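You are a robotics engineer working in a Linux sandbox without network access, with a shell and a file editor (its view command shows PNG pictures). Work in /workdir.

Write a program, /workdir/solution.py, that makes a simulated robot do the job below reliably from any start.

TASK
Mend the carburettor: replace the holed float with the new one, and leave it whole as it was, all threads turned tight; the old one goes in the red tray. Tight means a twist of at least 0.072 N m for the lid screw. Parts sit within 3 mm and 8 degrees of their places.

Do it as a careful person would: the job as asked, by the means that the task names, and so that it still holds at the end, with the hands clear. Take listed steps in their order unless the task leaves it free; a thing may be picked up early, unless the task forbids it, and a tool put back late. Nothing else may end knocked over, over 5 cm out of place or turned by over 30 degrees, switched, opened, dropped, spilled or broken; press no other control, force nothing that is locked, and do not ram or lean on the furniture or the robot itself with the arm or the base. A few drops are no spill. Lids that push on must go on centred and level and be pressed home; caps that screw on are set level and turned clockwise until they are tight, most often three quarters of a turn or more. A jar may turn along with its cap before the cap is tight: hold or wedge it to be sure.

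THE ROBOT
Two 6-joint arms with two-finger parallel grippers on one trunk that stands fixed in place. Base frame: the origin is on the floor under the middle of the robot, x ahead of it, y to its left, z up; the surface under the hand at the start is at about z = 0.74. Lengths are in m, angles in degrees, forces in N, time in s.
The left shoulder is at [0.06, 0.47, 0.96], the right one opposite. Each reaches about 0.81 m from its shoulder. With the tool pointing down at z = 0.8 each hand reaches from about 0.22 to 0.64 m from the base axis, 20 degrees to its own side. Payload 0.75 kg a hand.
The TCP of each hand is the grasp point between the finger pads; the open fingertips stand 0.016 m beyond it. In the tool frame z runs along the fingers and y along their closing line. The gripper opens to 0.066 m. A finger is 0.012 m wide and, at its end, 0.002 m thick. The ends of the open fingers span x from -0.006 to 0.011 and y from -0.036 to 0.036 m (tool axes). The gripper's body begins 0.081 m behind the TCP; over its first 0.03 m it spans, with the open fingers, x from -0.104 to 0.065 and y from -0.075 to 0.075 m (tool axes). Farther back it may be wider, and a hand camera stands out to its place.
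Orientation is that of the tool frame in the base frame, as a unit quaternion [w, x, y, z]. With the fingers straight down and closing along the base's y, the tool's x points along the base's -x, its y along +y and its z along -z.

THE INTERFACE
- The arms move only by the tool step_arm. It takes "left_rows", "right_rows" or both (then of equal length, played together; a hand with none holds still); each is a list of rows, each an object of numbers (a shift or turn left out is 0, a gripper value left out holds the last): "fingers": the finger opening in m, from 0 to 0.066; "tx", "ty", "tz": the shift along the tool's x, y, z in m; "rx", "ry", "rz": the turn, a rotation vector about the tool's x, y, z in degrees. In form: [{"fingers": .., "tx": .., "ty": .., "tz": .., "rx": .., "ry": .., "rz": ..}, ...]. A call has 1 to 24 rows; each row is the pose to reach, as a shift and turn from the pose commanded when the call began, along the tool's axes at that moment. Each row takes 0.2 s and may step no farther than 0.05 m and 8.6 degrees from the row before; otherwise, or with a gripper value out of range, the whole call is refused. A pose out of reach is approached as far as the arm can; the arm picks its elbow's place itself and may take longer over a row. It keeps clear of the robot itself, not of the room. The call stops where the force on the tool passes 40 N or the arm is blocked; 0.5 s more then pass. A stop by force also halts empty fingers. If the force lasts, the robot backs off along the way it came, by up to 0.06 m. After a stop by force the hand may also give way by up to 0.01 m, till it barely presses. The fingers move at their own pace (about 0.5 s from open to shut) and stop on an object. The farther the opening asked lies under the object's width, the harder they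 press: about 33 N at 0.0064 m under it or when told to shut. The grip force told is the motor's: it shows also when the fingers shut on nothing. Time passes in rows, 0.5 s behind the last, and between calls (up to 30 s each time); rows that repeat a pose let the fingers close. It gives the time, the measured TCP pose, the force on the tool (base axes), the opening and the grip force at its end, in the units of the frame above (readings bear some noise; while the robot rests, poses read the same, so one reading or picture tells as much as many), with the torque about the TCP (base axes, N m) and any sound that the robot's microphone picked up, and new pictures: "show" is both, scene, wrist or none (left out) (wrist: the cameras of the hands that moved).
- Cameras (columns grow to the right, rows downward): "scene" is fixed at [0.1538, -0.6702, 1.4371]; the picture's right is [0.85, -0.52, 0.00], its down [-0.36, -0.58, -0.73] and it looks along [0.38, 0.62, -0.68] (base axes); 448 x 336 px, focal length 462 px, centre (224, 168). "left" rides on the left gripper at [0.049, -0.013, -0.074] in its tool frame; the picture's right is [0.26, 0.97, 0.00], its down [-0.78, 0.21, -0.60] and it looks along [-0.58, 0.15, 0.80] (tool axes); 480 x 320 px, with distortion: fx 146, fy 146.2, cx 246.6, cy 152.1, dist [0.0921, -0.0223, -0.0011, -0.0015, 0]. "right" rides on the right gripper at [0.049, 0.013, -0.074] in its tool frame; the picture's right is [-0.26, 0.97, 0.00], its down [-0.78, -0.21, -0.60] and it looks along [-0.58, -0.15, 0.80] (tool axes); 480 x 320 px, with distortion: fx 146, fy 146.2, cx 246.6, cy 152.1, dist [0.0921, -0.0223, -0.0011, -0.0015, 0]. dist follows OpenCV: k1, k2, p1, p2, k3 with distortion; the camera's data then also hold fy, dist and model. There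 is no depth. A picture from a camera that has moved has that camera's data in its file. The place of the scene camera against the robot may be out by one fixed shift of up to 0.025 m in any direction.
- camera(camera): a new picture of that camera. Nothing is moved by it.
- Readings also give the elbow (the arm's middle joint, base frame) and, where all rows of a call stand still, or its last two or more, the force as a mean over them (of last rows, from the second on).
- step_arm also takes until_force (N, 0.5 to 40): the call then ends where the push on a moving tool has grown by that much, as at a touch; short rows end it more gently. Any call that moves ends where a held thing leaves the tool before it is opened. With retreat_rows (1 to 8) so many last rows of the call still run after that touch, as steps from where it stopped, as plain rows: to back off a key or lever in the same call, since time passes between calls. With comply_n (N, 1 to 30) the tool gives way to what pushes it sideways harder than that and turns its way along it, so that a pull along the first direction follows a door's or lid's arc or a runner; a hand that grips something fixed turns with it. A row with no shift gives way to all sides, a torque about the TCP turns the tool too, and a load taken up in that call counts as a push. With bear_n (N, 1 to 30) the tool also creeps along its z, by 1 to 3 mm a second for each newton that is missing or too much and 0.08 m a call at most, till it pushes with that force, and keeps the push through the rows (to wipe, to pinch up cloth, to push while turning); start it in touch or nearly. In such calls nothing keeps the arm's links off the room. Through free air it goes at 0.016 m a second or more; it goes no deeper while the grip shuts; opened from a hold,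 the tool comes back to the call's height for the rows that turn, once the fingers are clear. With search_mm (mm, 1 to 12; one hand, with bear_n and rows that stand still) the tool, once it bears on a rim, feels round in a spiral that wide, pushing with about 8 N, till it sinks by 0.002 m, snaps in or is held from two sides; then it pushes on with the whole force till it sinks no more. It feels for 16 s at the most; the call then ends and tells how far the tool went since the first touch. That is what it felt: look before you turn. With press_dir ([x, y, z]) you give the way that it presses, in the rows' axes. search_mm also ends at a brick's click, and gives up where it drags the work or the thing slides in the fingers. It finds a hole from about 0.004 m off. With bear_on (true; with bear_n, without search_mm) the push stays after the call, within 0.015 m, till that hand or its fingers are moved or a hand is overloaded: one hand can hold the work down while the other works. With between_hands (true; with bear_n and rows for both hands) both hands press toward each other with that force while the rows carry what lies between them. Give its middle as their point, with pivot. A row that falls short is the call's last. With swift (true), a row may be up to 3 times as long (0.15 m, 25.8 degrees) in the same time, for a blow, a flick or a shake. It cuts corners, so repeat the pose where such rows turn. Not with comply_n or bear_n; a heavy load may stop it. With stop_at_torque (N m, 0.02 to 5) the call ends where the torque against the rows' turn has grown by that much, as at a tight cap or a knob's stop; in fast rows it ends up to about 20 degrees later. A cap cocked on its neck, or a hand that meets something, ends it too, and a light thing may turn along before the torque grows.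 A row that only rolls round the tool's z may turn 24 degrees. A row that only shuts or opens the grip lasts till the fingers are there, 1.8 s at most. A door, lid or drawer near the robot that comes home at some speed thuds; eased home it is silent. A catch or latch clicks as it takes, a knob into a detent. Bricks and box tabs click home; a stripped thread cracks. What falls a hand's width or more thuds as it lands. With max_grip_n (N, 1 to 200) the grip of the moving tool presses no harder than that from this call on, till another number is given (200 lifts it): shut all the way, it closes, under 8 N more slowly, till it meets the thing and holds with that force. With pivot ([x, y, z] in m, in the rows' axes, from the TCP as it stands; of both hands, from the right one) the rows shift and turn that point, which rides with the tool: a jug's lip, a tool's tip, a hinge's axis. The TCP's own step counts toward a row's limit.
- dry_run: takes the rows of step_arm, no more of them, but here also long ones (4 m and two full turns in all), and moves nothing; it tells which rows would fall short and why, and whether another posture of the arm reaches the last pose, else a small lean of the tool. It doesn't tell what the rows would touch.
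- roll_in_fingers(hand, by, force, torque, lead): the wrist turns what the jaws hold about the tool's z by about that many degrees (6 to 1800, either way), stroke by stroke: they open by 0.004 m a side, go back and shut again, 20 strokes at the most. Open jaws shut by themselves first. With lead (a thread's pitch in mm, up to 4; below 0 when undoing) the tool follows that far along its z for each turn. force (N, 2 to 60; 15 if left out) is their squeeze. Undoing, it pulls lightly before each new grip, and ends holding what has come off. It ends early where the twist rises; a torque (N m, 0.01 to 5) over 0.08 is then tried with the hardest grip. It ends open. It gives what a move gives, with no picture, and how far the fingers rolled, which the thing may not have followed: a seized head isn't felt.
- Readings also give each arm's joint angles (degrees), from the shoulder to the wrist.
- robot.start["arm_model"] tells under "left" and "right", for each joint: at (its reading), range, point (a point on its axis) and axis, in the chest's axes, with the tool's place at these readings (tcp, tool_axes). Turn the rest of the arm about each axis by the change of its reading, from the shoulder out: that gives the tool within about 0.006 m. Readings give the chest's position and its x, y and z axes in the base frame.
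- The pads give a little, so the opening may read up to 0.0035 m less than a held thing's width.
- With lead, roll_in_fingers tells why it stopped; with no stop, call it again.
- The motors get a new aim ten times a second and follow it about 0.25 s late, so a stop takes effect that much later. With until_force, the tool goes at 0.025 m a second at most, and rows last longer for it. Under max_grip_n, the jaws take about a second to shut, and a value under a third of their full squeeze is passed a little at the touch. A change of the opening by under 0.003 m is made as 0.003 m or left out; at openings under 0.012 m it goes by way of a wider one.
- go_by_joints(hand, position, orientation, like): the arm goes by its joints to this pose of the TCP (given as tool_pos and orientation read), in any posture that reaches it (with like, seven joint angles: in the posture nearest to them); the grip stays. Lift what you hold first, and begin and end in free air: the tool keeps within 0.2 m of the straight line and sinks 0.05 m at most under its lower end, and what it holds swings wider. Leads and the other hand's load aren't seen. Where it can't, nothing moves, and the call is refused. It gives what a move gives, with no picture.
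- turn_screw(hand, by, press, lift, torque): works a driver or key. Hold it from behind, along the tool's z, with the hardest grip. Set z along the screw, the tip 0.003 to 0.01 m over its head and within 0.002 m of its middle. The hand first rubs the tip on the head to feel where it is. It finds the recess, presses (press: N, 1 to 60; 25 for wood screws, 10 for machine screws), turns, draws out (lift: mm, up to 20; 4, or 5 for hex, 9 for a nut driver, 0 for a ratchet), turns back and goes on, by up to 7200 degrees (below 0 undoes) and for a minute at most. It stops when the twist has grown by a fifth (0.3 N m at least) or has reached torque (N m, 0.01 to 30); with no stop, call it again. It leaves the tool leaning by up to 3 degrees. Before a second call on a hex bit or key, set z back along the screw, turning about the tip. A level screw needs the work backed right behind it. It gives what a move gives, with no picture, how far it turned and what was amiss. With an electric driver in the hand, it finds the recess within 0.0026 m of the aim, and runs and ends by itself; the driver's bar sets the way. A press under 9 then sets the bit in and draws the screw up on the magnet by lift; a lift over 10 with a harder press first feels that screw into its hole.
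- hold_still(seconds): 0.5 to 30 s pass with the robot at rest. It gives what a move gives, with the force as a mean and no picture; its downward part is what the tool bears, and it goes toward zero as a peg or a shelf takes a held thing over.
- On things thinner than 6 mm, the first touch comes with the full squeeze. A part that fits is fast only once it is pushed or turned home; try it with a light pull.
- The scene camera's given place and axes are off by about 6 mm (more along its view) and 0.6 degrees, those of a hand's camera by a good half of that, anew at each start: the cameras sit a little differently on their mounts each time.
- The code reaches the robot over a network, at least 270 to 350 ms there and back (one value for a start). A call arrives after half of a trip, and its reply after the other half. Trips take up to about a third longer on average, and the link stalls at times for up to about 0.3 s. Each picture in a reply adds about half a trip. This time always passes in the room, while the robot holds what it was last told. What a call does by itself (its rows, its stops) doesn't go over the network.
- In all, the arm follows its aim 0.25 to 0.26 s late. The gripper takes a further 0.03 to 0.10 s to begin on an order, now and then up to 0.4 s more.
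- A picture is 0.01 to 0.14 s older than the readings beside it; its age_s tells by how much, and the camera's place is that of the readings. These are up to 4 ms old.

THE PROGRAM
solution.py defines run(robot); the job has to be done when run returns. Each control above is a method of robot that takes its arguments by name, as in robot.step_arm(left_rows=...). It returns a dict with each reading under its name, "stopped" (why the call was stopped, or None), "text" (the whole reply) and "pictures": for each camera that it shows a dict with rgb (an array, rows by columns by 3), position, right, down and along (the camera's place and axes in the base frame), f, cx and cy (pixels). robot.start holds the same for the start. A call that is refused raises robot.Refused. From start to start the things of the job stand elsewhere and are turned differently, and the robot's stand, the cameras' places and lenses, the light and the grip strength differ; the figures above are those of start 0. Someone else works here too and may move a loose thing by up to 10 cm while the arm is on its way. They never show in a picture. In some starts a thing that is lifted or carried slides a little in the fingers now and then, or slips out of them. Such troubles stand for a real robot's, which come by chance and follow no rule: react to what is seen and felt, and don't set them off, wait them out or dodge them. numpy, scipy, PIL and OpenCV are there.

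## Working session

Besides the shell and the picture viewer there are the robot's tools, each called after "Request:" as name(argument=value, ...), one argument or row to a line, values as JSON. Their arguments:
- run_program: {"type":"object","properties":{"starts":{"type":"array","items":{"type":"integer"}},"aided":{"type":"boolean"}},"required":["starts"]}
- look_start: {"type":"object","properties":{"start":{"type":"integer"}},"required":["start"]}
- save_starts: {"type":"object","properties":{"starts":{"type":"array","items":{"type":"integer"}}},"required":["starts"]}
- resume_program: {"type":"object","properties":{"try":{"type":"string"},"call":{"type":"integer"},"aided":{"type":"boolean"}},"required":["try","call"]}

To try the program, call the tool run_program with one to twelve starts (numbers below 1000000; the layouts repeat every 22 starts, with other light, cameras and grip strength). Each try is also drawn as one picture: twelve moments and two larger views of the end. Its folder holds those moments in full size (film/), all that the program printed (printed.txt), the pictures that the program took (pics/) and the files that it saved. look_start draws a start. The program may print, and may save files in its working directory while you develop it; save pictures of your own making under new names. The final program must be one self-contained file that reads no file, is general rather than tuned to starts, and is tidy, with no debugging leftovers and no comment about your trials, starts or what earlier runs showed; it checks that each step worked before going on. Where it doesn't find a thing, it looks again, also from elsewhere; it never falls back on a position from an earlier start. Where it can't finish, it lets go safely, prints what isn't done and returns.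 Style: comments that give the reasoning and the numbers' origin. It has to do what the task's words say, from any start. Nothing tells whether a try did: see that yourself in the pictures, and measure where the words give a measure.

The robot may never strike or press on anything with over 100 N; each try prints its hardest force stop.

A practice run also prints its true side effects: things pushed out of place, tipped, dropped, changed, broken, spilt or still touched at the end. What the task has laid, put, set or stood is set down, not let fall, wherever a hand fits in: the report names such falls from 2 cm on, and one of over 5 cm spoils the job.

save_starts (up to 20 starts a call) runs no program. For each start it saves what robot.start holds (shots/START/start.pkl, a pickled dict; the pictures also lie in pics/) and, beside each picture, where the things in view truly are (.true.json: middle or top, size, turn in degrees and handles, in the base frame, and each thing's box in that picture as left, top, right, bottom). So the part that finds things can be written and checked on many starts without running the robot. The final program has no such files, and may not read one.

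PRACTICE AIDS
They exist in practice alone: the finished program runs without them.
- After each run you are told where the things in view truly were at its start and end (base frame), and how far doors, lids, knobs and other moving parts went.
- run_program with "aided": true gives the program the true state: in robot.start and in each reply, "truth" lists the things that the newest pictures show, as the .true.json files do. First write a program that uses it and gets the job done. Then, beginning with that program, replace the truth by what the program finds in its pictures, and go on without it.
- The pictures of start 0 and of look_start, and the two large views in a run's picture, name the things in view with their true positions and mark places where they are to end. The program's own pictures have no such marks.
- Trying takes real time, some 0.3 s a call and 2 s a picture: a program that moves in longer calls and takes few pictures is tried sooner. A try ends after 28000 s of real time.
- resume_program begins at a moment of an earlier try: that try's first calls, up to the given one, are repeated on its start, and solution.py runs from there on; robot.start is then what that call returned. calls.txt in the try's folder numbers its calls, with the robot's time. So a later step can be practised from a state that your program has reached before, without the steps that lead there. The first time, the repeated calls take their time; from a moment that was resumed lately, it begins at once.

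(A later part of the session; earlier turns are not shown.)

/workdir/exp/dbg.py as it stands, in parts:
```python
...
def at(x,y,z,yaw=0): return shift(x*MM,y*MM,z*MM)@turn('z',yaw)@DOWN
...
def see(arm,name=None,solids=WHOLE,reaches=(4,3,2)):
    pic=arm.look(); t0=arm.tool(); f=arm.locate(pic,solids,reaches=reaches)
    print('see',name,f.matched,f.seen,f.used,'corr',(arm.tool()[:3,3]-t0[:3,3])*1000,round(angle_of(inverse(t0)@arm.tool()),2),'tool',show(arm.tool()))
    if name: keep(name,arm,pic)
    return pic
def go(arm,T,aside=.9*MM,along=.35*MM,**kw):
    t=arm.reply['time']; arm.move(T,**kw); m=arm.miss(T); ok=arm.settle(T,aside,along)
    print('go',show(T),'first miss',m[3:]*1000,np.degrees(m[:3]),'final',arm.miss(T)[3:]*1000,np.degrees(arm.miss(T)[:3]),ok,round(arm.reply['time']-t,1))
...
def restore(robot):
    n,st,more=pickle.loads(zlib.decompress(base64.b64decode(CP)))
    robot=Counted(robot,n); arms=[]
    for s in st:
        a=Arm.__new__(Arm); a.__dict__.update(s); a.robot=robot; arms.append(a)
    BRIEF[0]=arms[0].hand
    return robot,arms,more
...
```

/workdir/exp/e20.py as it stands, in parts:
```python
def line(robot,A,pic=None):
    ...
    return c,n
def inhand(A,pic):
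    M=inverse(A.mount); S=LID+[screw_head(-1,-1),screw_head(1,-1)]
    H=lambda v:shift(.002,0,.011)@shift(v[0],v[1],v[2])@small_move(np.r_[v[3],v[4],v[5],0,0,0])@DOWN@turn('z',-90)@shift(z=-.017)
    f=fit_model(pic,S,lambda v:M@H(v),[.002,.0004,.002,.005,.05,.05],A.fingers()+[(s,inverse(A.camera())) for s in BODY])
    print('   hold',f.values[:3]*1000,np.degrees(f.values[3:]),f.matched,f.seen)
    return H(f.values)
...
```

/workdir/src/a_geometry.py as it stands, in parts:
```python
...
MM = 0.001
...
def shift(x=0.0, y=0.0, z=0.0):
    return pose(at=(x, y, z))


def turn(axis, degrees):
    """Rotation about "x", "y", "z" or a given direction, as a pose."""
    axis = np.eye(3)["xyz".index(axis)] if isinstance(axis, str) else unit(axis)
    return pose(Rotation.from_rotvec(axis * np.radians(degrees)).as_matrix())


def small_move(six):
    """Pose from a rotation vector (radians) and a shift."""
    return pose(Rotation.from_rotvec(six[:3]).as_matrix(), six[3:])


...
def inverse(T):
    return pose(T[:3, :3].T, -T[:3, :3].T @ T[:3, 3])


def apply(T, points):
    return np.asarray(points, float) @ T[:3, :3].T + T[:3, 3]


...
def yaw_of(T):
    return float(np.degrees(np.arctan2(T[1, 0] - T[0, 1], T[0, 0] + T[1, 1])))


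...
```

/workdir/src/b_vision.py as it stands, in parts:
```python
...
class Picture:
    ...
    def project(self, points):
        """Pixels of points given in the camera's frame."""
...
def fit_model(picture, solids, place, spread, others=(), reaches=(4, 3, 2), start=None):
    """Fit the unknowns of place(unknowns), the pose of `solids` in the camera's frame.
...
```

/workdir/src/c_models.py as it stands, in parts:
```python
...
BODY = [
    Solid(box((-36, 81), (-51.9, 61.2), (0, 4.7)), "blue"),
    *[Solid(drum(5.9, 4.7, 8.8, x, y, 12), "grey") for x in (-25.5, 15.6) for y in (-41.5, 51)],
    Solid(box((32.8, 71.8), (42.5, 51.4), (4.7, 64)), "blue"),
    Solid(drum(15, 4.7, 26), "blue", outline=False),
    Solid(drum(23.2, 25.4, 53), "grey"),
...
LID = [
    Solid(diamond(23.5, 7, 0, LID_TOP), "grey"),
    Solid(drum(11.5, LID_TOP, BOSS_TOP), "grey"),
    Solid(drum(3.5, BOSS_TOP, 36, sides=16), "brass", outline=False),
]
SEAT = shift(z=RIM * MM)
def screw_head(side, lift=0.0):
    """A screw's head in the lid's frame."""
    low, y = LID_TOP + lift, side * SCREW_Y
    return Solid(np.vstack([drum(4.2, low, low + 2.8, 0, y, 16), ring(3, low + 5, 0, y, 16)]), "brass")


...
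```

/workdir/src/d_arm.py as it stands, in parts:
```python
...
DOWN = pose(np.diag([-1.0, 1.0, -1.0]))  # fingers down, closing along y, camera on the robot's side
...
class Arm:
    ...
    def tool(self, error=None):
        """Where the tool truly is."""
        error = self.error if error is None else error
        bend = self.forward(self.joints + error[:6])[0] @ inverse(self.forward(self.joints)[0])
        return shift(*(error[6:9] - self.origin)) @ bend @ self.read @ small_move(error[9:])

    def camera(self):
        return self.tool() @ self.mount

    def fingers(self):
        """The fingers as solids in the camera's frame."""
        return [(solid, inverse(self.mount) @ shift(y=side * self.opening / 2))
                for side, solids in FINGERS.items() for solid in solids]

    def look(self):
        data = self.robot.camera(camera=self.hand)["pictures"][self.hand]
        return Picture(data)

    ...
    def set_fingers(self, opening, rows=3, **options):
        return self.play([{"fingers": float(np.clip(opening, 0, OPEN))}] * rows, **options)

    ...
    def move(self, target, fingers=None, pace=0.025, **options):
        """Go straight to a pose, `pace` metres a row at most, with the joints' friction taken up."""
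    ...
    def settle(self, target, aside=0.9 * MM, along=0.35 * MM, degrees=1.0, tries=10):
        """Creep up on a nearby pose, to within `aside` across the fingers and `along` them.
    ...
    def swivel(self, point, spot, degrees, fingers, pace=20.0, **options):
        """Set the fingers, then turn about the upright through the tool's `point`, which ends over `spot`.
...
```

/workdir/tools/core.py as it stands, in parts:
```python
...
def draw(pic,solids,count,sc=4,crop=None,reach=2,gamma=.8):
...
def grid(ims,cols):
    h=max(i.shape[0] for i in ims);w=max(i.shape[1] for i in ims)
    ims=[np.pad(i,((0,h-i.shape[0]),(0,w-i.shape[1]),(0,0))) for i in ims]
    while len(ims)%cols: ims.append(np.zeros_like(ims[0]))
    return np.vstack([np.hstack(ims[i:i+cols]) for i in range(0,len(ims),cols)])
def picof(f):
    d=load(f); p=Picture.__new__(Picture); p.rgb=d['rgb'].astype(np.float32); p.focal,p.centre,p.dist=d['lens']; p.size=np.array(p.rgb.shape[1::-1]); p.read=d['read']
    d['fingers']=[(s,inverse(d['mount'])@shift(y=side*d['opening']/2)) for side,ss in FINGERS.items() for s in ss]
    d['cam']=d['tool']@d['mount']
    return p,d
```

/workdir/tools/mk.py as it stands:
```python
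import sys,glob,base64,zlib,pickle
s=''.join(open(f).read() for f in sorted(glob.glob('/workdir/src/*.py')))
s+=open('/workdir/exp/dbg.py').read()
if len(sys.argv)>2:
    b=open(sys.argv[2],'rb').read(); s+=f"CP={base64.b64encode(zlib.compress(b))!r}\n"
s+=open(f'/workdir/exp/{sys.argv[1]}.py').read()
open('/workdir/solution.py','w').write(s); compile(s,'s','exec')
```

```bash
cd /workdir && grep -A3 "f135\|lifted" runs/016_start0/printed.txt | tail -8 | cut -c1-150; cat > tools/t2.py <<'E'
from core import *
from scipy.optimize import least_squares
R='/workdir/runs/'
# pictures of the seated lid with located cameras: fit the lid's own sizes
names=['016_start0/e0','016_start0/e1','016_start0/e2']+[f'021_start0/d{k}' for k in range(3)]+[f'023_start0/d{k}' for k in range(3)]+['024_start0/d0']
ims=[]
for n in names[:4]+['019_start0/d9']:
    p,d=picof(R+n+'.pkl'); C=inverse(d['cam'])
    S=[(s,C@SEAT) for s in LID+[screw_head(-1,4),screw_head(1,4)]]
    c=p.project(apply(C,[0,0,.08])).astype(int)
    ims.append(draw(p,S,0,7,(c[0]-35,max(c[1]-60,0),c[0]+35,c[1]+50)))
cv2.imwrite('/workdir/view/z.png',grid(ims[:4],4))
E
cd tools && python t2.py
```

```text
CHECKPOINT lifted 265
   TRUE new float [-100.   46.   26.] [0.034, 0.034, 0.053] -22.0 0 [0.74, 0.793]
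   TRUE float chamber lid [-69.   1. 156.] [0.076, 0.047, 0.042] -90.0 1 [0.874, 0.917]
   TRUE lid screw [-69.  32. 142.] [0.009, 0.009, 0.015] 175.0 1 [0.874, 0.889]
```

View /workdir/view/z.png

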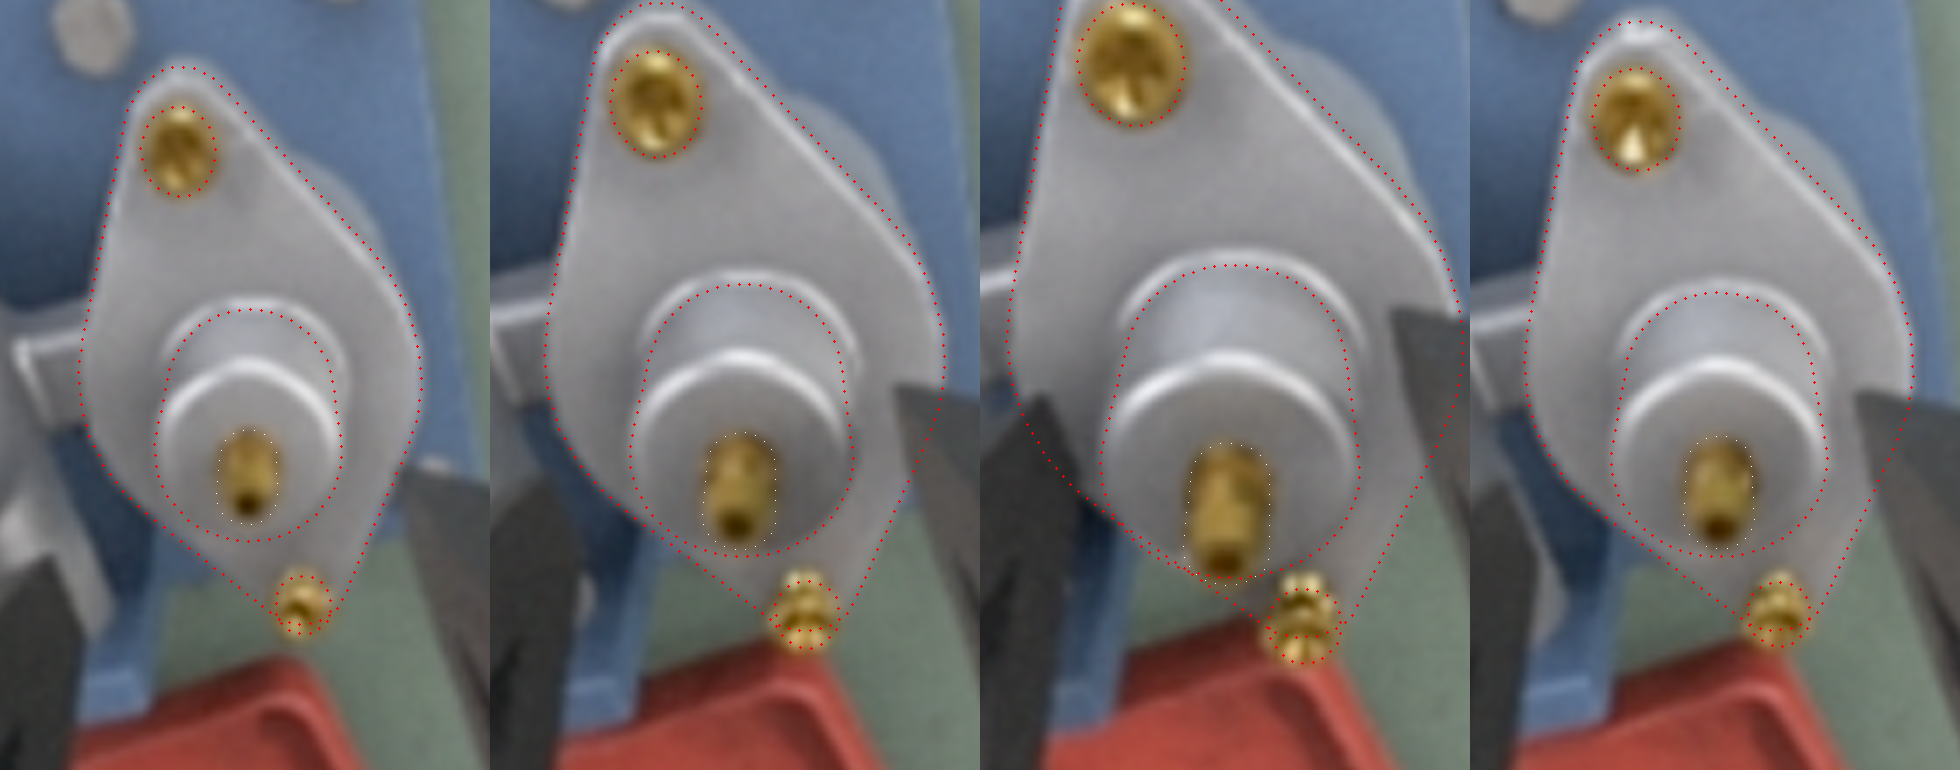

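```bash
cd /workdir && python - <<'E'
s=open('exp/e20.py').read()
s=s[:s.index('def inhand(')]+'''
def HH(v): return shift(.002,0,.011)@shift(v[0],v[1],v[2])@small_move(np.r_[v[3],v[4],v[5],0,0,0])@DOWN@turn('z',-90)@shift(z=-.017)
def inhand(A,pic):
    M=inverse(A.mount); S=LID+[screw_head(-1,-.5),screw_head(1,-.5)]
    f=fit_model(pic,S,lambda v:M@HH(v),[.002,.0004,.002,.005,.05,.05],A.fingers()+[(s,inverse(A.camera())) for s in BODY])
    return f.values
def run(robot):
    robot,(A,B),_=restore(robot)
    L=lambda z,x=0,y=0,yaw=90: at(x,y,z,yaw)@shift(x=-2*MM)
    A.move(L(130,-151,-17),fingers=.04); see(A,None,BODY); A.move(L(60,-151,-17)); see(A,None,BODY); go(A,L(32,-151,-17))
    A.set_fingers(0,2,max_grip_n=200); line(robot,A)
    A.move(L(60,-151,-17))
    for k in range(N):
        var=VARS[k%len(VARS)]
        print('CYCLE',k,var)
        A.move(L(135,-110,0)); v=inhand(A,A.look()); v[4]-=np.radians(2); v[0]+=.3*MM; v[2]+=.4*MM; H=HH(v); print('   hold',v[:3]*1000,np.degrees(v[3:]))
        A.move(L(135)); A.move(L(112)); see(A,None,BODY)
        G=lambda h,yaw=var['yaw']: shift(z=(64+h)*MM)@turn('z',yaw)@inverse(H)
        A.move(G(12)); see(A,None,BODY)
        A.set_fingers(0,2,max_grip_n=var['grip'])
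        ok=A.settle(G(10),.6*MM,.9*MM,tries=25); line(robot,A)
        A.move(G(-.5),pace=var['pace']); print('   force',A.force); line(robot,A)
        if var['yaw']:
            y=yaw_of(A.tool()@H)
            for j in range(4): A.swivel(np.array([2,0,12])*MM,apply(A.tool(),np.array([2,0,12])*MM),-y/4,0,pace=1); line(robot,A)
        A.set_fingers(.030,2); A.move(L(112)); see(A,f'd{k}'); c,n=line(robot,A)
        if n<1: return
        A.move(L(98)); A.settle(L(92.5),.7*MM,.8*MM,tries=20); A.set_fingers(0,2,max_grip_n=200); A.move(L(135),pace=.025); c,n=line(robot,A)
        if n<1: return
'''
open('exp/e22base.py','w').write(s)
open('exp/e22.py','w').write(s+"N=16\nVARS=[dict(yaw=0,grip=3,pace=.002)]\n")
E
python tools/mk.py e22 runs/017_start0/cp_down.pkl
```

```text
(no output)
```

Request:
resume_program(
  try="017_start0",
  call=276,
  aided=true,
)

```text
start 0: the program ran to its end; ended at 638 s after 94 calls; force stops 0; side effects: cb lid is still touched; picture: runs/026_start0/film.png
truly, at the start (base frame, m): new float middle [0.333, -0.094, 0.766], turned -22.0 degrees; float chamber lid middle [0.433, -0.14, 0.821], turned -90.0 degrees; lid screw middle [0.433, -0.171, 0.806], turned -90.0 degrees; red tray top [0.479, 0.005, 0.744], turned -81.0 degrees; red tray middle [0.479, 0.005, 0.751], turned 99.0 degrees; cross screwdriver middle [0.312, -0.281, 0.755], turned 67.0 degrees; screw block middle [0.494, -0.257, 0.746], turned -110.0 degrees; carburettor leaflet middle [0.652, -0.156, 0.873], turned -89.0 degrees; finned head middle [0.348, -0.5, 0.755], turned -90.0 degrees; new barrel middle [0.506, -0.515, 0.778], turned -90.0 degrees
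truly, at the end (base frame, m): new float middle [0.333, -0.094, 0.766], turned -22.0 degrees; float chamber lid middle [0.427, -0.135, 0.831], turned -100.0 degrees; red tray top [0.479, 0.005, 0.744], turned -81.0 degrees; screw block middle [0.494, -0.257, 0.746], turned -110.0 degrees; red tray middle [0.479, 0.005, 0.751], turned 99.0 degrees; cross screwdriver middle [0.312, -0.281, 0.755], turned 67.0 degrees; carburettor leaflet middle [0.652, -0.156, 0.873], turned -89.0 degrees; new barrel middle [0.506, -0.515, 0.778], turned -90.0 degrees
  15.    8.] y177.0 t0 f0 | screw [-151.  -48.    8.] y-100.0 t0 f0
CYCLE 0 {'yaw': 0, 'grip': 3, 'pace': 0.002}
   hold [-0.49 -0.28  0.7 ] [0.05 0.02 0.13]
see None 132 165 True corr [-0.17  0.15 -0.32] 0.18 tool [ -0.3   2.2 110.4] rot [ 0.2  0.  90.1]
see None 135 166 True corr [ 0.11  0.22 -0.13] 0.15 tool [ -0.6   1.9 102.6] rot [ 0.3  0.3 90.2]
   [-0.3  0.  89.9]  r lid [-1.  0. 90.] y-90.0 t1 f69 | screw [-1. 31. 76.] y177.0 t1 f68 | screw [ -1. -31.  76.] y-100.0 t1 f69
   force [-0.5  0.2  6. ]
   [-1.  -0.9 84.6]  r lid [-1. -1. 86.] y-90.0 t6 f61 | screw [-2. 30. 73.] y176.0 t4 f66 | screw [ -3. -33.  74.] y-100.0 t1 f66
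see d0 167 191 True corr [0.31 0.07 0.38] 0.22 tool [ -0.3   2.1 109.8] rot [ 0.1  0.4 90.2]
   [-0.4  0.  97.8]  r lid [ 0.  0. 81.] y-92.0 t0 f60 | screw [ 2. 32. 70.] y179.0 t22 f61 | screw [  0. -29.  72.] y-104.0 t32 f63
   [ -2.6  -0.  119.4]  r lid [ -3.   0. 122.] y-92.0 t9 f95 | screw [ -2.  30. 103.] y-163.0 t9 f94
CYCLE 1 {'yaw': 0, 'grip': 3, 'pace': 0.002}
   hold [ 0.08 -0.43 -0.86] [ 0.06 -1.89 -0.06]
see None 131 165 True corr [-0.28  0.15 -0.22] 0.18 tool [  0.6   1.8 112. ] rot [ 0.5  0.1 90. ]
see None 135 167 True corr [-0.11 -0.19 -0.04] 0.1 tool [ -1.1   3.4 101.8] rot [-1.2  1.6 90.3]
   [-0.1  0.5 89.8]  r lid [ 0.  1. 93.] y-90.0 t9 f66 | screw [ 0. 30. 73.] y-161.0 t9 f65
   force [-0.2  0.7  2.9]
   [-0.3 -0.6 78.3]  r lid [ 0.  0. 81.] y-91.0 t0 f60 | screw [ 0. 31. 70.] y-176.0 t0 f63
see d1 169 191 True corr [ 0.28 -0.11  0.  ] 0.13 tool [ -1.3   2.  109.6] rot [ 0.3  0.4 89.8]
   [-1.4 -0.  97.6]  r lid [ 0.  0. 81.] y-91.0 t0 f60 | screw [ 0. 31. 70.] y-176.0 t0 f63
   [ -1.6   2.6 123.7]  r lid [ -2.   2. 123.] y-92.0 t10 f96 | screw [  0.  31. 104.] y164.0 t10 f96
CYCLE 2 {'yaw': 0, 'grip': 3, 'pace': 0.002}
   hold [ 1.7  -0.31 -1.73] [ 0.04 -1.28  0.48]
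see None 132 164 True corr [-0.14  0.21 -0.31] 0.14 tool [ -0.5   1.8 110.5] rot [ 0.3  0.2 89.9]
see None 144 171 True corr [ 0.09  0.03 -0.  ] 0.03 tool [ -1.3   4.5 101.5] rot [-0.6  1.4 90.6]
   [-0.4  1.5 88.7]  r lid [-1.  1. 88.] y-92.0 t11 f60 | screw [ 1. 31. 73.] y175.0 t38 f64
   force [0.9 0.4 6. ]
   [ 0.3  0.6 79.6]  r lid [ 0.  0. 81.] y-92.0 t0 f60 | screw [ 1. 34. 72.] y-179.0 t30 f63
see d2 167 190 True corr [ 0.12 -0.03 -0.14] 0.16 tool [ -0.5   1.1 108.9] rot [ 0.2  0.7 89.8]
   [-0.6 -1.  96.9]  r lid [ 0.  0. 81.] y-91.0 t0 f60 | screw [ 0. 31. 70.] y-177.0 t0 f63
   [-6.8  3.6 93.1]  r lid [-6.  5. 91.] y-100.0 t15 f60
```

```bash
cd /workdir && grep -v "^see" runs/026_start0/printed.txt | cut -c1-170 | sed 's/ r lid//; s/screw//g; s/\.0 / /g; s/\. / /g; s/  */ /g' | head -120
```

```text
go [-151 -15 32.] rot [ 0 0 90.] first miss [-0.14 0.58 1.3 ] [-0.15 0.21 -0.15] final [ 0.33 -0.28 0.18] [0.38 0.32 0.2 ] True 7.2
 [-151.3 -16.5 20.3] [-152 -17 21.] y-90 t1 f0 | [-151 15 8.] y177 t0 f0 | [-151 -48 8.] y-100 t0 f0
CYCLE 0 {'yaw': 0, 'grip': 3, 'pace': 0.002}
 hold [-0.49 -0.28 0.7 ] [0.05 0.02 0.13]
 [-0.3 0 89.9] [-1 0 90.] y-90 t1 f69 | [-1 31 76.] y177 t1 f68 | [ -1 -31 76.] y-100 t1 f69
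 force [-0.5 0.2 6 ]
 [-1 -0.9 84.6] [-1 -1 86.] y-90 t6 f61 | [-2 30 73.] y176 t4 f66 | [ -3 -33 74.] y-100 t1 f66
 [-0.4 0 97.8] [ 0 0 81.] y-92 t0 f60 | [ 2 32 70.] y179 t22 f61 | [ 0 -29 72.] y-104 t32 f63
 [ -2.6 -0 119.4] [ -3 0 122.] y-92 t9 f95 | [ -2 30 103.] y-163 t9 f94
CYCLE 1 {'yaw': 0, 'grip': 3, 'pace': 0.002}
 hold [ 0.08 -0.43 -0.86] [ 0.06 -1.89 -0.06]
 [-0.1 0.5 89.8] [ 0 1 93.] y-90 t9 f66 | [ 0 30 73.] y-161 t9 f65
 force [-0.2 0.7 2.9]
 [-0.3 -0.6 78.3] [ 0 0 81.] y-91 t0 f60 | [ 0 31 70.] y-176 t0 f63
 [-1.4 -0 97.6] [ 0 0 81.] y-91 t0 f60 | [ 0 31 70.] y-176 t0 f63
 [ -1.6 2.6 123.7] [ -2 2 123.] y-92 t10 f96 | [ 0 31 104.] y164 t10 f96
CYCLE 2 {'yaw': 0, 'grip': 3, 'pace': 0.002}
 hold [ 1.7 -0.31 -1.73] [ 0.04 -1.28 0.48]
 [-0.4 1.5 88.7] [-1 1 88.] y-92 t11 f60 | [ 1 31 73.] y175 t38 f64
 force [0.9 0.4 6 ]
 [ 0.3 0.6 79.6] [ 0 0 81.] y-92 t0 f60 | [ 1 34 72.] y-179 t30 f63
 [-0.6 -1 96.9] [ 0 0 81.] y-91 t0 f60 | [ 0 31 70.] y-177 t0 f63
 [-6.8 3.6 93.1] [-6 5 91.] y-100 t15 f60
```

```bash
cd /workdir && ls && ls src exp tools runs && cat src/a_geometry.py && cat src/b_vision.py
```

```text
exp
pics
runs
shots
solution.py
src
start0
tools
view
exp:
dbg.py
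e1.py
e10.py
e11.py
e12.py
e13.py
e14.py
e15.py
e16.py
e17.py
e18.py
e19.py
e2.py
e20.py
e21.py
e22.py
e22base.py
e3.py
e4.py
e5.py
e6.py
e7.py
e8.py
e9.py
lib.py

runs:
002_start1
003_start0
004_start1
004_start12
004_start2
004_start6
005_start0
006_start0
007_start0
008_start0
009_start0
010_start0
011_start0
012_start0
013_start0
014_start0
015_start0
016_start0
017_start0
018_start0
019_start0
020_start0
021_start0
022_start0
023_start0
024_start0
025_start0
026_start0

src:
a_geometry.py
b_vision.py
c_models.py
d_arm.py

tools:
ba0.py
carbfit.pkl
carbfit.py
carbfit.txt
col.py
core.py
fing0.py
fing1.pkl
fing1.py
geo.py
jan.py
kcal.py
mk.py
mont.py
t1.py
t2.py
tab.py
tmount.py
zoom.py
import cv2
import numpy as np
from scipy.spatial import ConvexHull
from scipy.spatial.transform import Rotation

MM = 0.001


# ------------------------------------------------------------------ geometry

def pose(rot=np.eye(3), at=(0.0, 0.0, 0.0)):
    T = np.eye(4)
    T[:3, :3], T[:3, 3] = rot, at
    return T


def shift(x=0.0, y=0.0, z=0.0):
    return pose(at=(x, y, z))


def turn(axis, degrees):
    """Rotation about "x", "y", "z" or a given direction, as a pose."""
    axis = np.eye(3)["xyz".index(axis)] if isinstance(axis, str) else unit(axis)
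    return pose(Rotation.from_rotvec(axis * np.radians(degrees)).as_matrix())


def small_move(six):
    """Pose from a rotation vector (radians) and a shift."""
    return pose(Rotation.from_rotvec(six[:3]).as_matrix(), six[3:])


def as_six(T):
    return np.r_[Rotation.from_matrix(T[:3, :3]).as_rotvec(), T[:3, 3]]


def inverse(T):
    return pose(T[:3, :3].T, -T[:3, :3].T @ T[:3, 3])


def apply(T, points):
    return np.asarray(points, float) @ T[:3, :3].T + T[:3, 3]


def unit(v):
    v = np.asarray(v, float)
    return v / np.maximum(np.linalg.norm(v, axis=-1, keepdims=True), 1e-12)


def angle_of(T):
    return float(np.degrees(np.linalg.norm(as_six(T)[:3])))


def tilt_of(T):
    """Angle between the z axis of a pose and that of its frame, in degrees."""
    return float(np.degrees(np.arccos(np.clip(T[2, 2], -1, 1))))


def yaw_of(T):
    return float(np.degrees(np.arctan2(T[1, 0] - T[0, 1], T[0, 0] + T[1, 1])))


def wrap(degrees, period=360.0):
    return (degrees + period / 2) % period - period / 2


# ------------------------------------------------------------------ pictures

# Typical colours as (log red/green, log blue/green). Only differences between
# them are used, so brightness and a camera's colour cast drop out.
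CHROMA = {
    "bench": (-0.17, -0.12), "blue": (-0.25, 0.30), "grey": (0.0, 0.03),
    "brass": (0.20, -0.85), "red": (1.00, -0.10), "wood": (0.17, -0.22),
}


def chroma(rgb):
    logs = np.log(rgb + 10.0)  # the offset keeps the grain of dark pixels small
    return np.stack([logs[..., 0] - logs[..., 1], logs[..., 2] - logs[..., 1]], -1)


class Picture:
    """One picture with its lens, and the camera's place by the readings."""

    def __init__(self, data):
        self.rgb = np.asarray(data["rgb"], np.float32)
        self.focal = np.array([data["f"], data.get("fy", data["f"])], float)
        self.centre = np.array([data["cx"], data["cy"]], float)
        self.dist = np.array(data.get("dist", np.zeros(5)), float)
        self.size = np.array(self.rgb.shape[1::-1])
        u, _, vt = np.linalg.svd(np.stack([data["right"], data["down"], data["along"]], 1))
        self.read = pose(u @ vt, data["position"])

    def project(self, points):
        """Pixels of points given in the camera's frame."""
        depth = np.maximum(points[..., 2], 1e-4)
        x, y = points[..., 0] / depth, points[..., 1] / depth
        k1, k2, p1, p2, k3 = self.dist
        r2 = np.minimum(x * x + y * y, 4.0)  # the lens formula folds back beyond
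        gain = 1 + r2 * (k1 + r2 * (k2 + r2 * k3))
        bent = [x * gain + 2 * p1 * x * y + p2 * (r2 + 2 * x * x),
                y * gain + 2 * p2 * x * y + p1 * (r2 + 2 * y * y)]
        return np.stack(bent, -1) * self.focal + self.centre

    def rays(self, pixels):
        """Directions (with z = 1) of pixels in the camera's frame."""
        pixels = np.asarray(pixels, float)
        rays = np.concatenate([(pixels - self.centre) / self.focal, np.ones(pixels.shape[:-1] + (1,))], -1)
        for _ in range(8):
            rays[..., :2] += 0.9 * (pixels - self.project(rays)) / self.focal
        return rays

    def shows(self, pixels, margin=3):
        return np.all((pixels > margin) & (pixels < self.size - 1 - margin), -1)

    def sample(self, pixels, image=None):
        """Values at a two-dimensional array of pixels."""
        pixels = pixels.astype(np.float32)
        image = self.rgb if image is None else image
        return cv2.remap(image, pixels[..., 0], pixels[..., 1], cv2.INTER_LINEAR,
                         borderMode=cv2.BORDER_REPLICATE)

    def profiles(self, pixels, normals, offsets):
        """Colours across an edge, averaged over three pixels along it."""
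        line = pixels[:, None] + normals[:, None] * offsets[None, :, None]
        along = (normals[:, ::-1] * (1, -1))[:, None]
        return sum(self.sample(line + k * along) for k in (-1, 0, 1)) / 3


class Solid:
    """A convex piece of a thing, in the thing's frame.

    Its colour is a key of CHROMA, or None where it only hides what is behind.
    """

    def __init__(self, points, colour=None, outline=True):
        self.points = np.asarray(points, float) * MM
        self.colour = colour
        self.outline = outline and colour is not None
        self.planes = np.unique(ConvexHull(self.points).equations.round(7), axis=0)

    def depth(self, origin, rays):
        """How far along each ray the solid begins; infinite where it is missed."""
        slope = rays @ self.planes[:, :3].T
        room = -(self.planes[:, :3] @ origin + self.planes[:, 3])
        reach = room / np.where(np.abs(slope) < 1e-12, 1e-12, slope)
        enter = np.where(slope < 0, reach, 0.0).max(1)
        leave = np.where(slope >= 0, reach, np.inf).min(1)
        return np.where(enter < leave, enter, np.inf)


def ring(radius, z, x=0.0, y=0.0, sides=32, phase=0.0):
    a = np.radians(phase) + np.arange(sides) * 2 * np.pi / sides
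    return np.c_[x + radius * np.cos(a), y + radius * np.sin(a), np.full(sides, float(z))]


def drum(radius, low, high, x=0.0, y=0.0, sides=32, phase=0.0):
    return np.vstack([ring(radius, z, x, y, sides, phase) for z in (low, high)])


def box(xs, ys, zs):
    return np.array([(x, y, z) for x in xs for y in ys for z in zs], float)


def first_hits(rays, solids):
    """Index of the solid that each ray meets first, or -1. Solids: (solid, pose in camera)."""
    depths = [solid.depth(inverse(T)[:3, 3], rays @ T[:3, :3]) for solid, T in solids]
    return np.where(np.isfinite(np.min(depths, 0)), np.argmin(depths, 0), -1), np.min(depths, 0)


def silhouette(picture, solid, T, spacing):
    """Samples on the outline of a solid at pose T: corner pairs, shares between them, normals."""
    points = apply(T, solid.points)
    if points[:, 2].min() < 0.005:
        return np.zeros((0, 2), int), np.zeros(0), np.zeros((0, 2))
    flat = points[:, :2] / points[:, 2:]
    hull = ConvexHull(flat).vertices
    pairs = np.c_[hull, np.roll(hull, -1)]
    lengths = np.linalg.norm(flat[pairs[:, 1]] - flat[pairs[:, 0]], axis=1) * picture.focal[0]
    ends = np.cumsum(lengths)
    at = np.linspace(0, ends[-1], int(np.clip(ends[-1] / spacing, 12, 400)), endpoint=False) + 1e-6
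    side = np.searchsorted(ends, at)
    pairs, share = pairs[side], 1 - (ends[side] - at) / lengths[side]
    a, b = points[pairs[:, 0]], points[pairs[:, 1]]
    spot = a + (b - a) * share[:, None]
    along = unit(picture.project(spot + 1e-5 * unit(b - a)) - picture.project(spot))
    return pairs, share, along[:, ::-1] * (1, -1)


def on_solid(solid, pairs, share):
    a, b = solid.points[pairs[:, 0]], solid.points[pairs[:, 1]]
    return a + (b - a) * share[:, None]


def peak_offsets(curves, index, step):
    """Where between the samples the peak at each index lies, by a parabola."""
    rows = np.arange(len(index))
    a, b, c = curves[rows, index - 1], curves[rows, index], curves[rows, index + 1]
    return step * np.clip(0.5 * (a - c) / np.minimum(a - 2 * b + c, -1e-9), -1, 1)


def find_edges(picture, pixels, normals, contrast, reach):
    """Offsets along the normals to where the colour changes by about `contrast`.

    Chroma picks the right edge, since shadows and highlights hardly show in it.
    Blur biases chroma toward the darker side, so the exact place is then taken
    from the plain colours, which blur mixes evenly.
    """
    offsets = np.arange(-reach - 4, reach + 4.01, 0.5)
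    colours = picture.profiles(pixels, normals, offsets)
    size = np.linalg.norm(contrast, axis=1)
    inner = (chroma(colours) * (contrast / size[:, None] ** 2)[:, None]).sum(2)
    inner = cv2.blur(inner, (3, 1))
    drop = np.zeros_like(inner)
    drop[:, 3:-3] = inner[:, :-6] - inner[:, 6:]
    liking = np.where(np.abs(offsets) <= reach, 1 - 0.4 * (offsets / reach) ** 2, 0)
    index = np.argmax(np.maximum(drop, 0) * liking + 1e-9 * liking, 1)
    rows = np.arange(len(index))
    found = drop[rows, index] > 0.22
    step = unit(colours[rows, index - 4] - colours[rows, index + 4])
    mixed = (colours * step[:, None]).sum(2)
    fall = np.zeros_like(mixed)
    fall[:, 2:-2] = mixed[:, :-4] - mixed[:, 4:]
    near = np.abs(offsets[None] - offsets[index][:, None]) <= 1.01
    index = np.argmax(np.where(near, fall, -np.inf), 1)
    return offsets[index] + peak_offsets(fall, index, 0.5), found


def outline_points(picture, solids, count, reach, spacing=3.0):
    """Match the outlines of the first `count` solids with edges in the picture.

    Only stretches count that are in sight and stand against another colour.
    Returns, for each such sample, its solid, corner pair and share, the pixel
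    of the matching edge, the normal there, and whether an edge was found.
    """
    parts = []
    for k, (solid, T) in enumerate(solids[:count]):
        if solid.outline:
            pairs, share, normals = silhouette(picture, solid, T, spacing)
            parts.append((np.full(len(share), k), pairs, share, normals, apply(T, on_solid(solid, pairs, share))))
    owner, pairs, share, normals, points = (np.concatenate(column) for column in zip(*parts))
    pixels = picture.project(points)
    colours = np.array([CHROMA.get(solid.colour, (np.nan, np.nan)) for solid, _ in solids] + [CHROMA["bench"]])
    good = picture.shows(pixels, 5)
    if good.any():
        inside, _ = first_hits(picture.rays(pixels - 0.7 * normals), solids)
        deeper, _ = first_hits(picture.rays(pixels - 2.0 * normals), solids)
        outside, behind = first_hits(picture.rays(pixels + 0.7 * normals), solids)
        farther, _ = first_hits(picture.rays(pixels + 2.5 * normals), solids)
        contrast = colours[owner] - colours[outside]
        good &= (inside == owner) & (behind > points[:, 2] - 0.002) & (np.linalg.norm(contrast, axis=1) > 0.1)
        good &= np.all(colours[deeper] == colours[owner], 1) & np.all(colours[farther] == colours[outside], 1)
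    owner, pairs, share, normals, pixels = (a[good] for a in (owner, pairs, share, normals, pixels))
    if not good.any():
        return owner, pairs, share, pixels, normals, np.zeros(0, bool)
    offsets, found = find_edges(picture, pixels, normals, contrast[good], reach)
    return owner, pairs, share, pixels + normals * offsets[:, None], normals, found


class Fit:
    """Outcome of laying a model on a picture."""

    def __init__(self, values, information, pull, matched, seen):
        self.values = values            # the fitted unknowns
        self.information = information  # what the edges alone tell of them ...
        self.pull = pull                # ... as normal equations about `values`
        self.matched = matched          # outline samples with an edge within a pixel
        self.seen = seen                # outline samples in sight
        self.share = matched / max(seen, 1)


def robust_steps(misses, values, prior, scale, steps=4):
    """Gauss-Newton steps on pixel misses, with Cauchy weights against wrong matches."""
    for _ in range(steps):
        miss = misses(values)
        slopes = np.array([(misses(values + 1e-6 * e) - miss) / 1e-6 for e in np.eye(len(values))]).T
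        # Neighbouring samples err alike, so about four of them count as one.
        weighted = slopes.T / (4 * (scale ** 2 + miss ** 2))
        information, pull = weighted @ slopes, -weighted @ miss
        step = np.linalg.solve(information + prior, pull - prior @ values)
        values = values + step
    return values, information, pull - information @ step


def fit_model(picture, solids, place, spread, others=(), reaches=(4, 3, 2), start=None):
    """Fit the unknowns of place(unknowns), the pose of `solids` in the camera's frame.

    The unknowns are expected about zero with covariance (or deviations) `spread`.
    `others` are solids with known poses that hide the model or stand behind it.
    """
    spread = np.asarray(spread, float)
    prior = np.linalg.inv(spread if spread.ndim == 2 else np.diag(spread ** 2))
    values = np.zeros(len(prior)) if start is None else np.asarray(start, float)
    for reach in reaches:
        scene = [(solid, place(values)) for solid in solids] + list(others)
        owner, pairs, share, edges, normals, found = outline_points(picture, scene, len(solids), reach)
        if found.sum() < 5:
            return Fit(values, np.zeros_like(prior), np.zeros_like(values), 0, len(found))
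        points = np.zeros((len(owner), 3))
        for k in set(owner):
            points[owner == k] = on_solid(solids[k], pairs[owner == k], share[owner == k])

        def misses(v):
            return ((picture.project(apply(place(v), points)) - edges) * normals).sum(1)[found]

        values, information, pull = robust_steps(misses, values, prior, max(0.4, reach / 5))
    return Fit(values, information, pull, int((np.abs(misses(values)) < 1).sum()), len(found))
```

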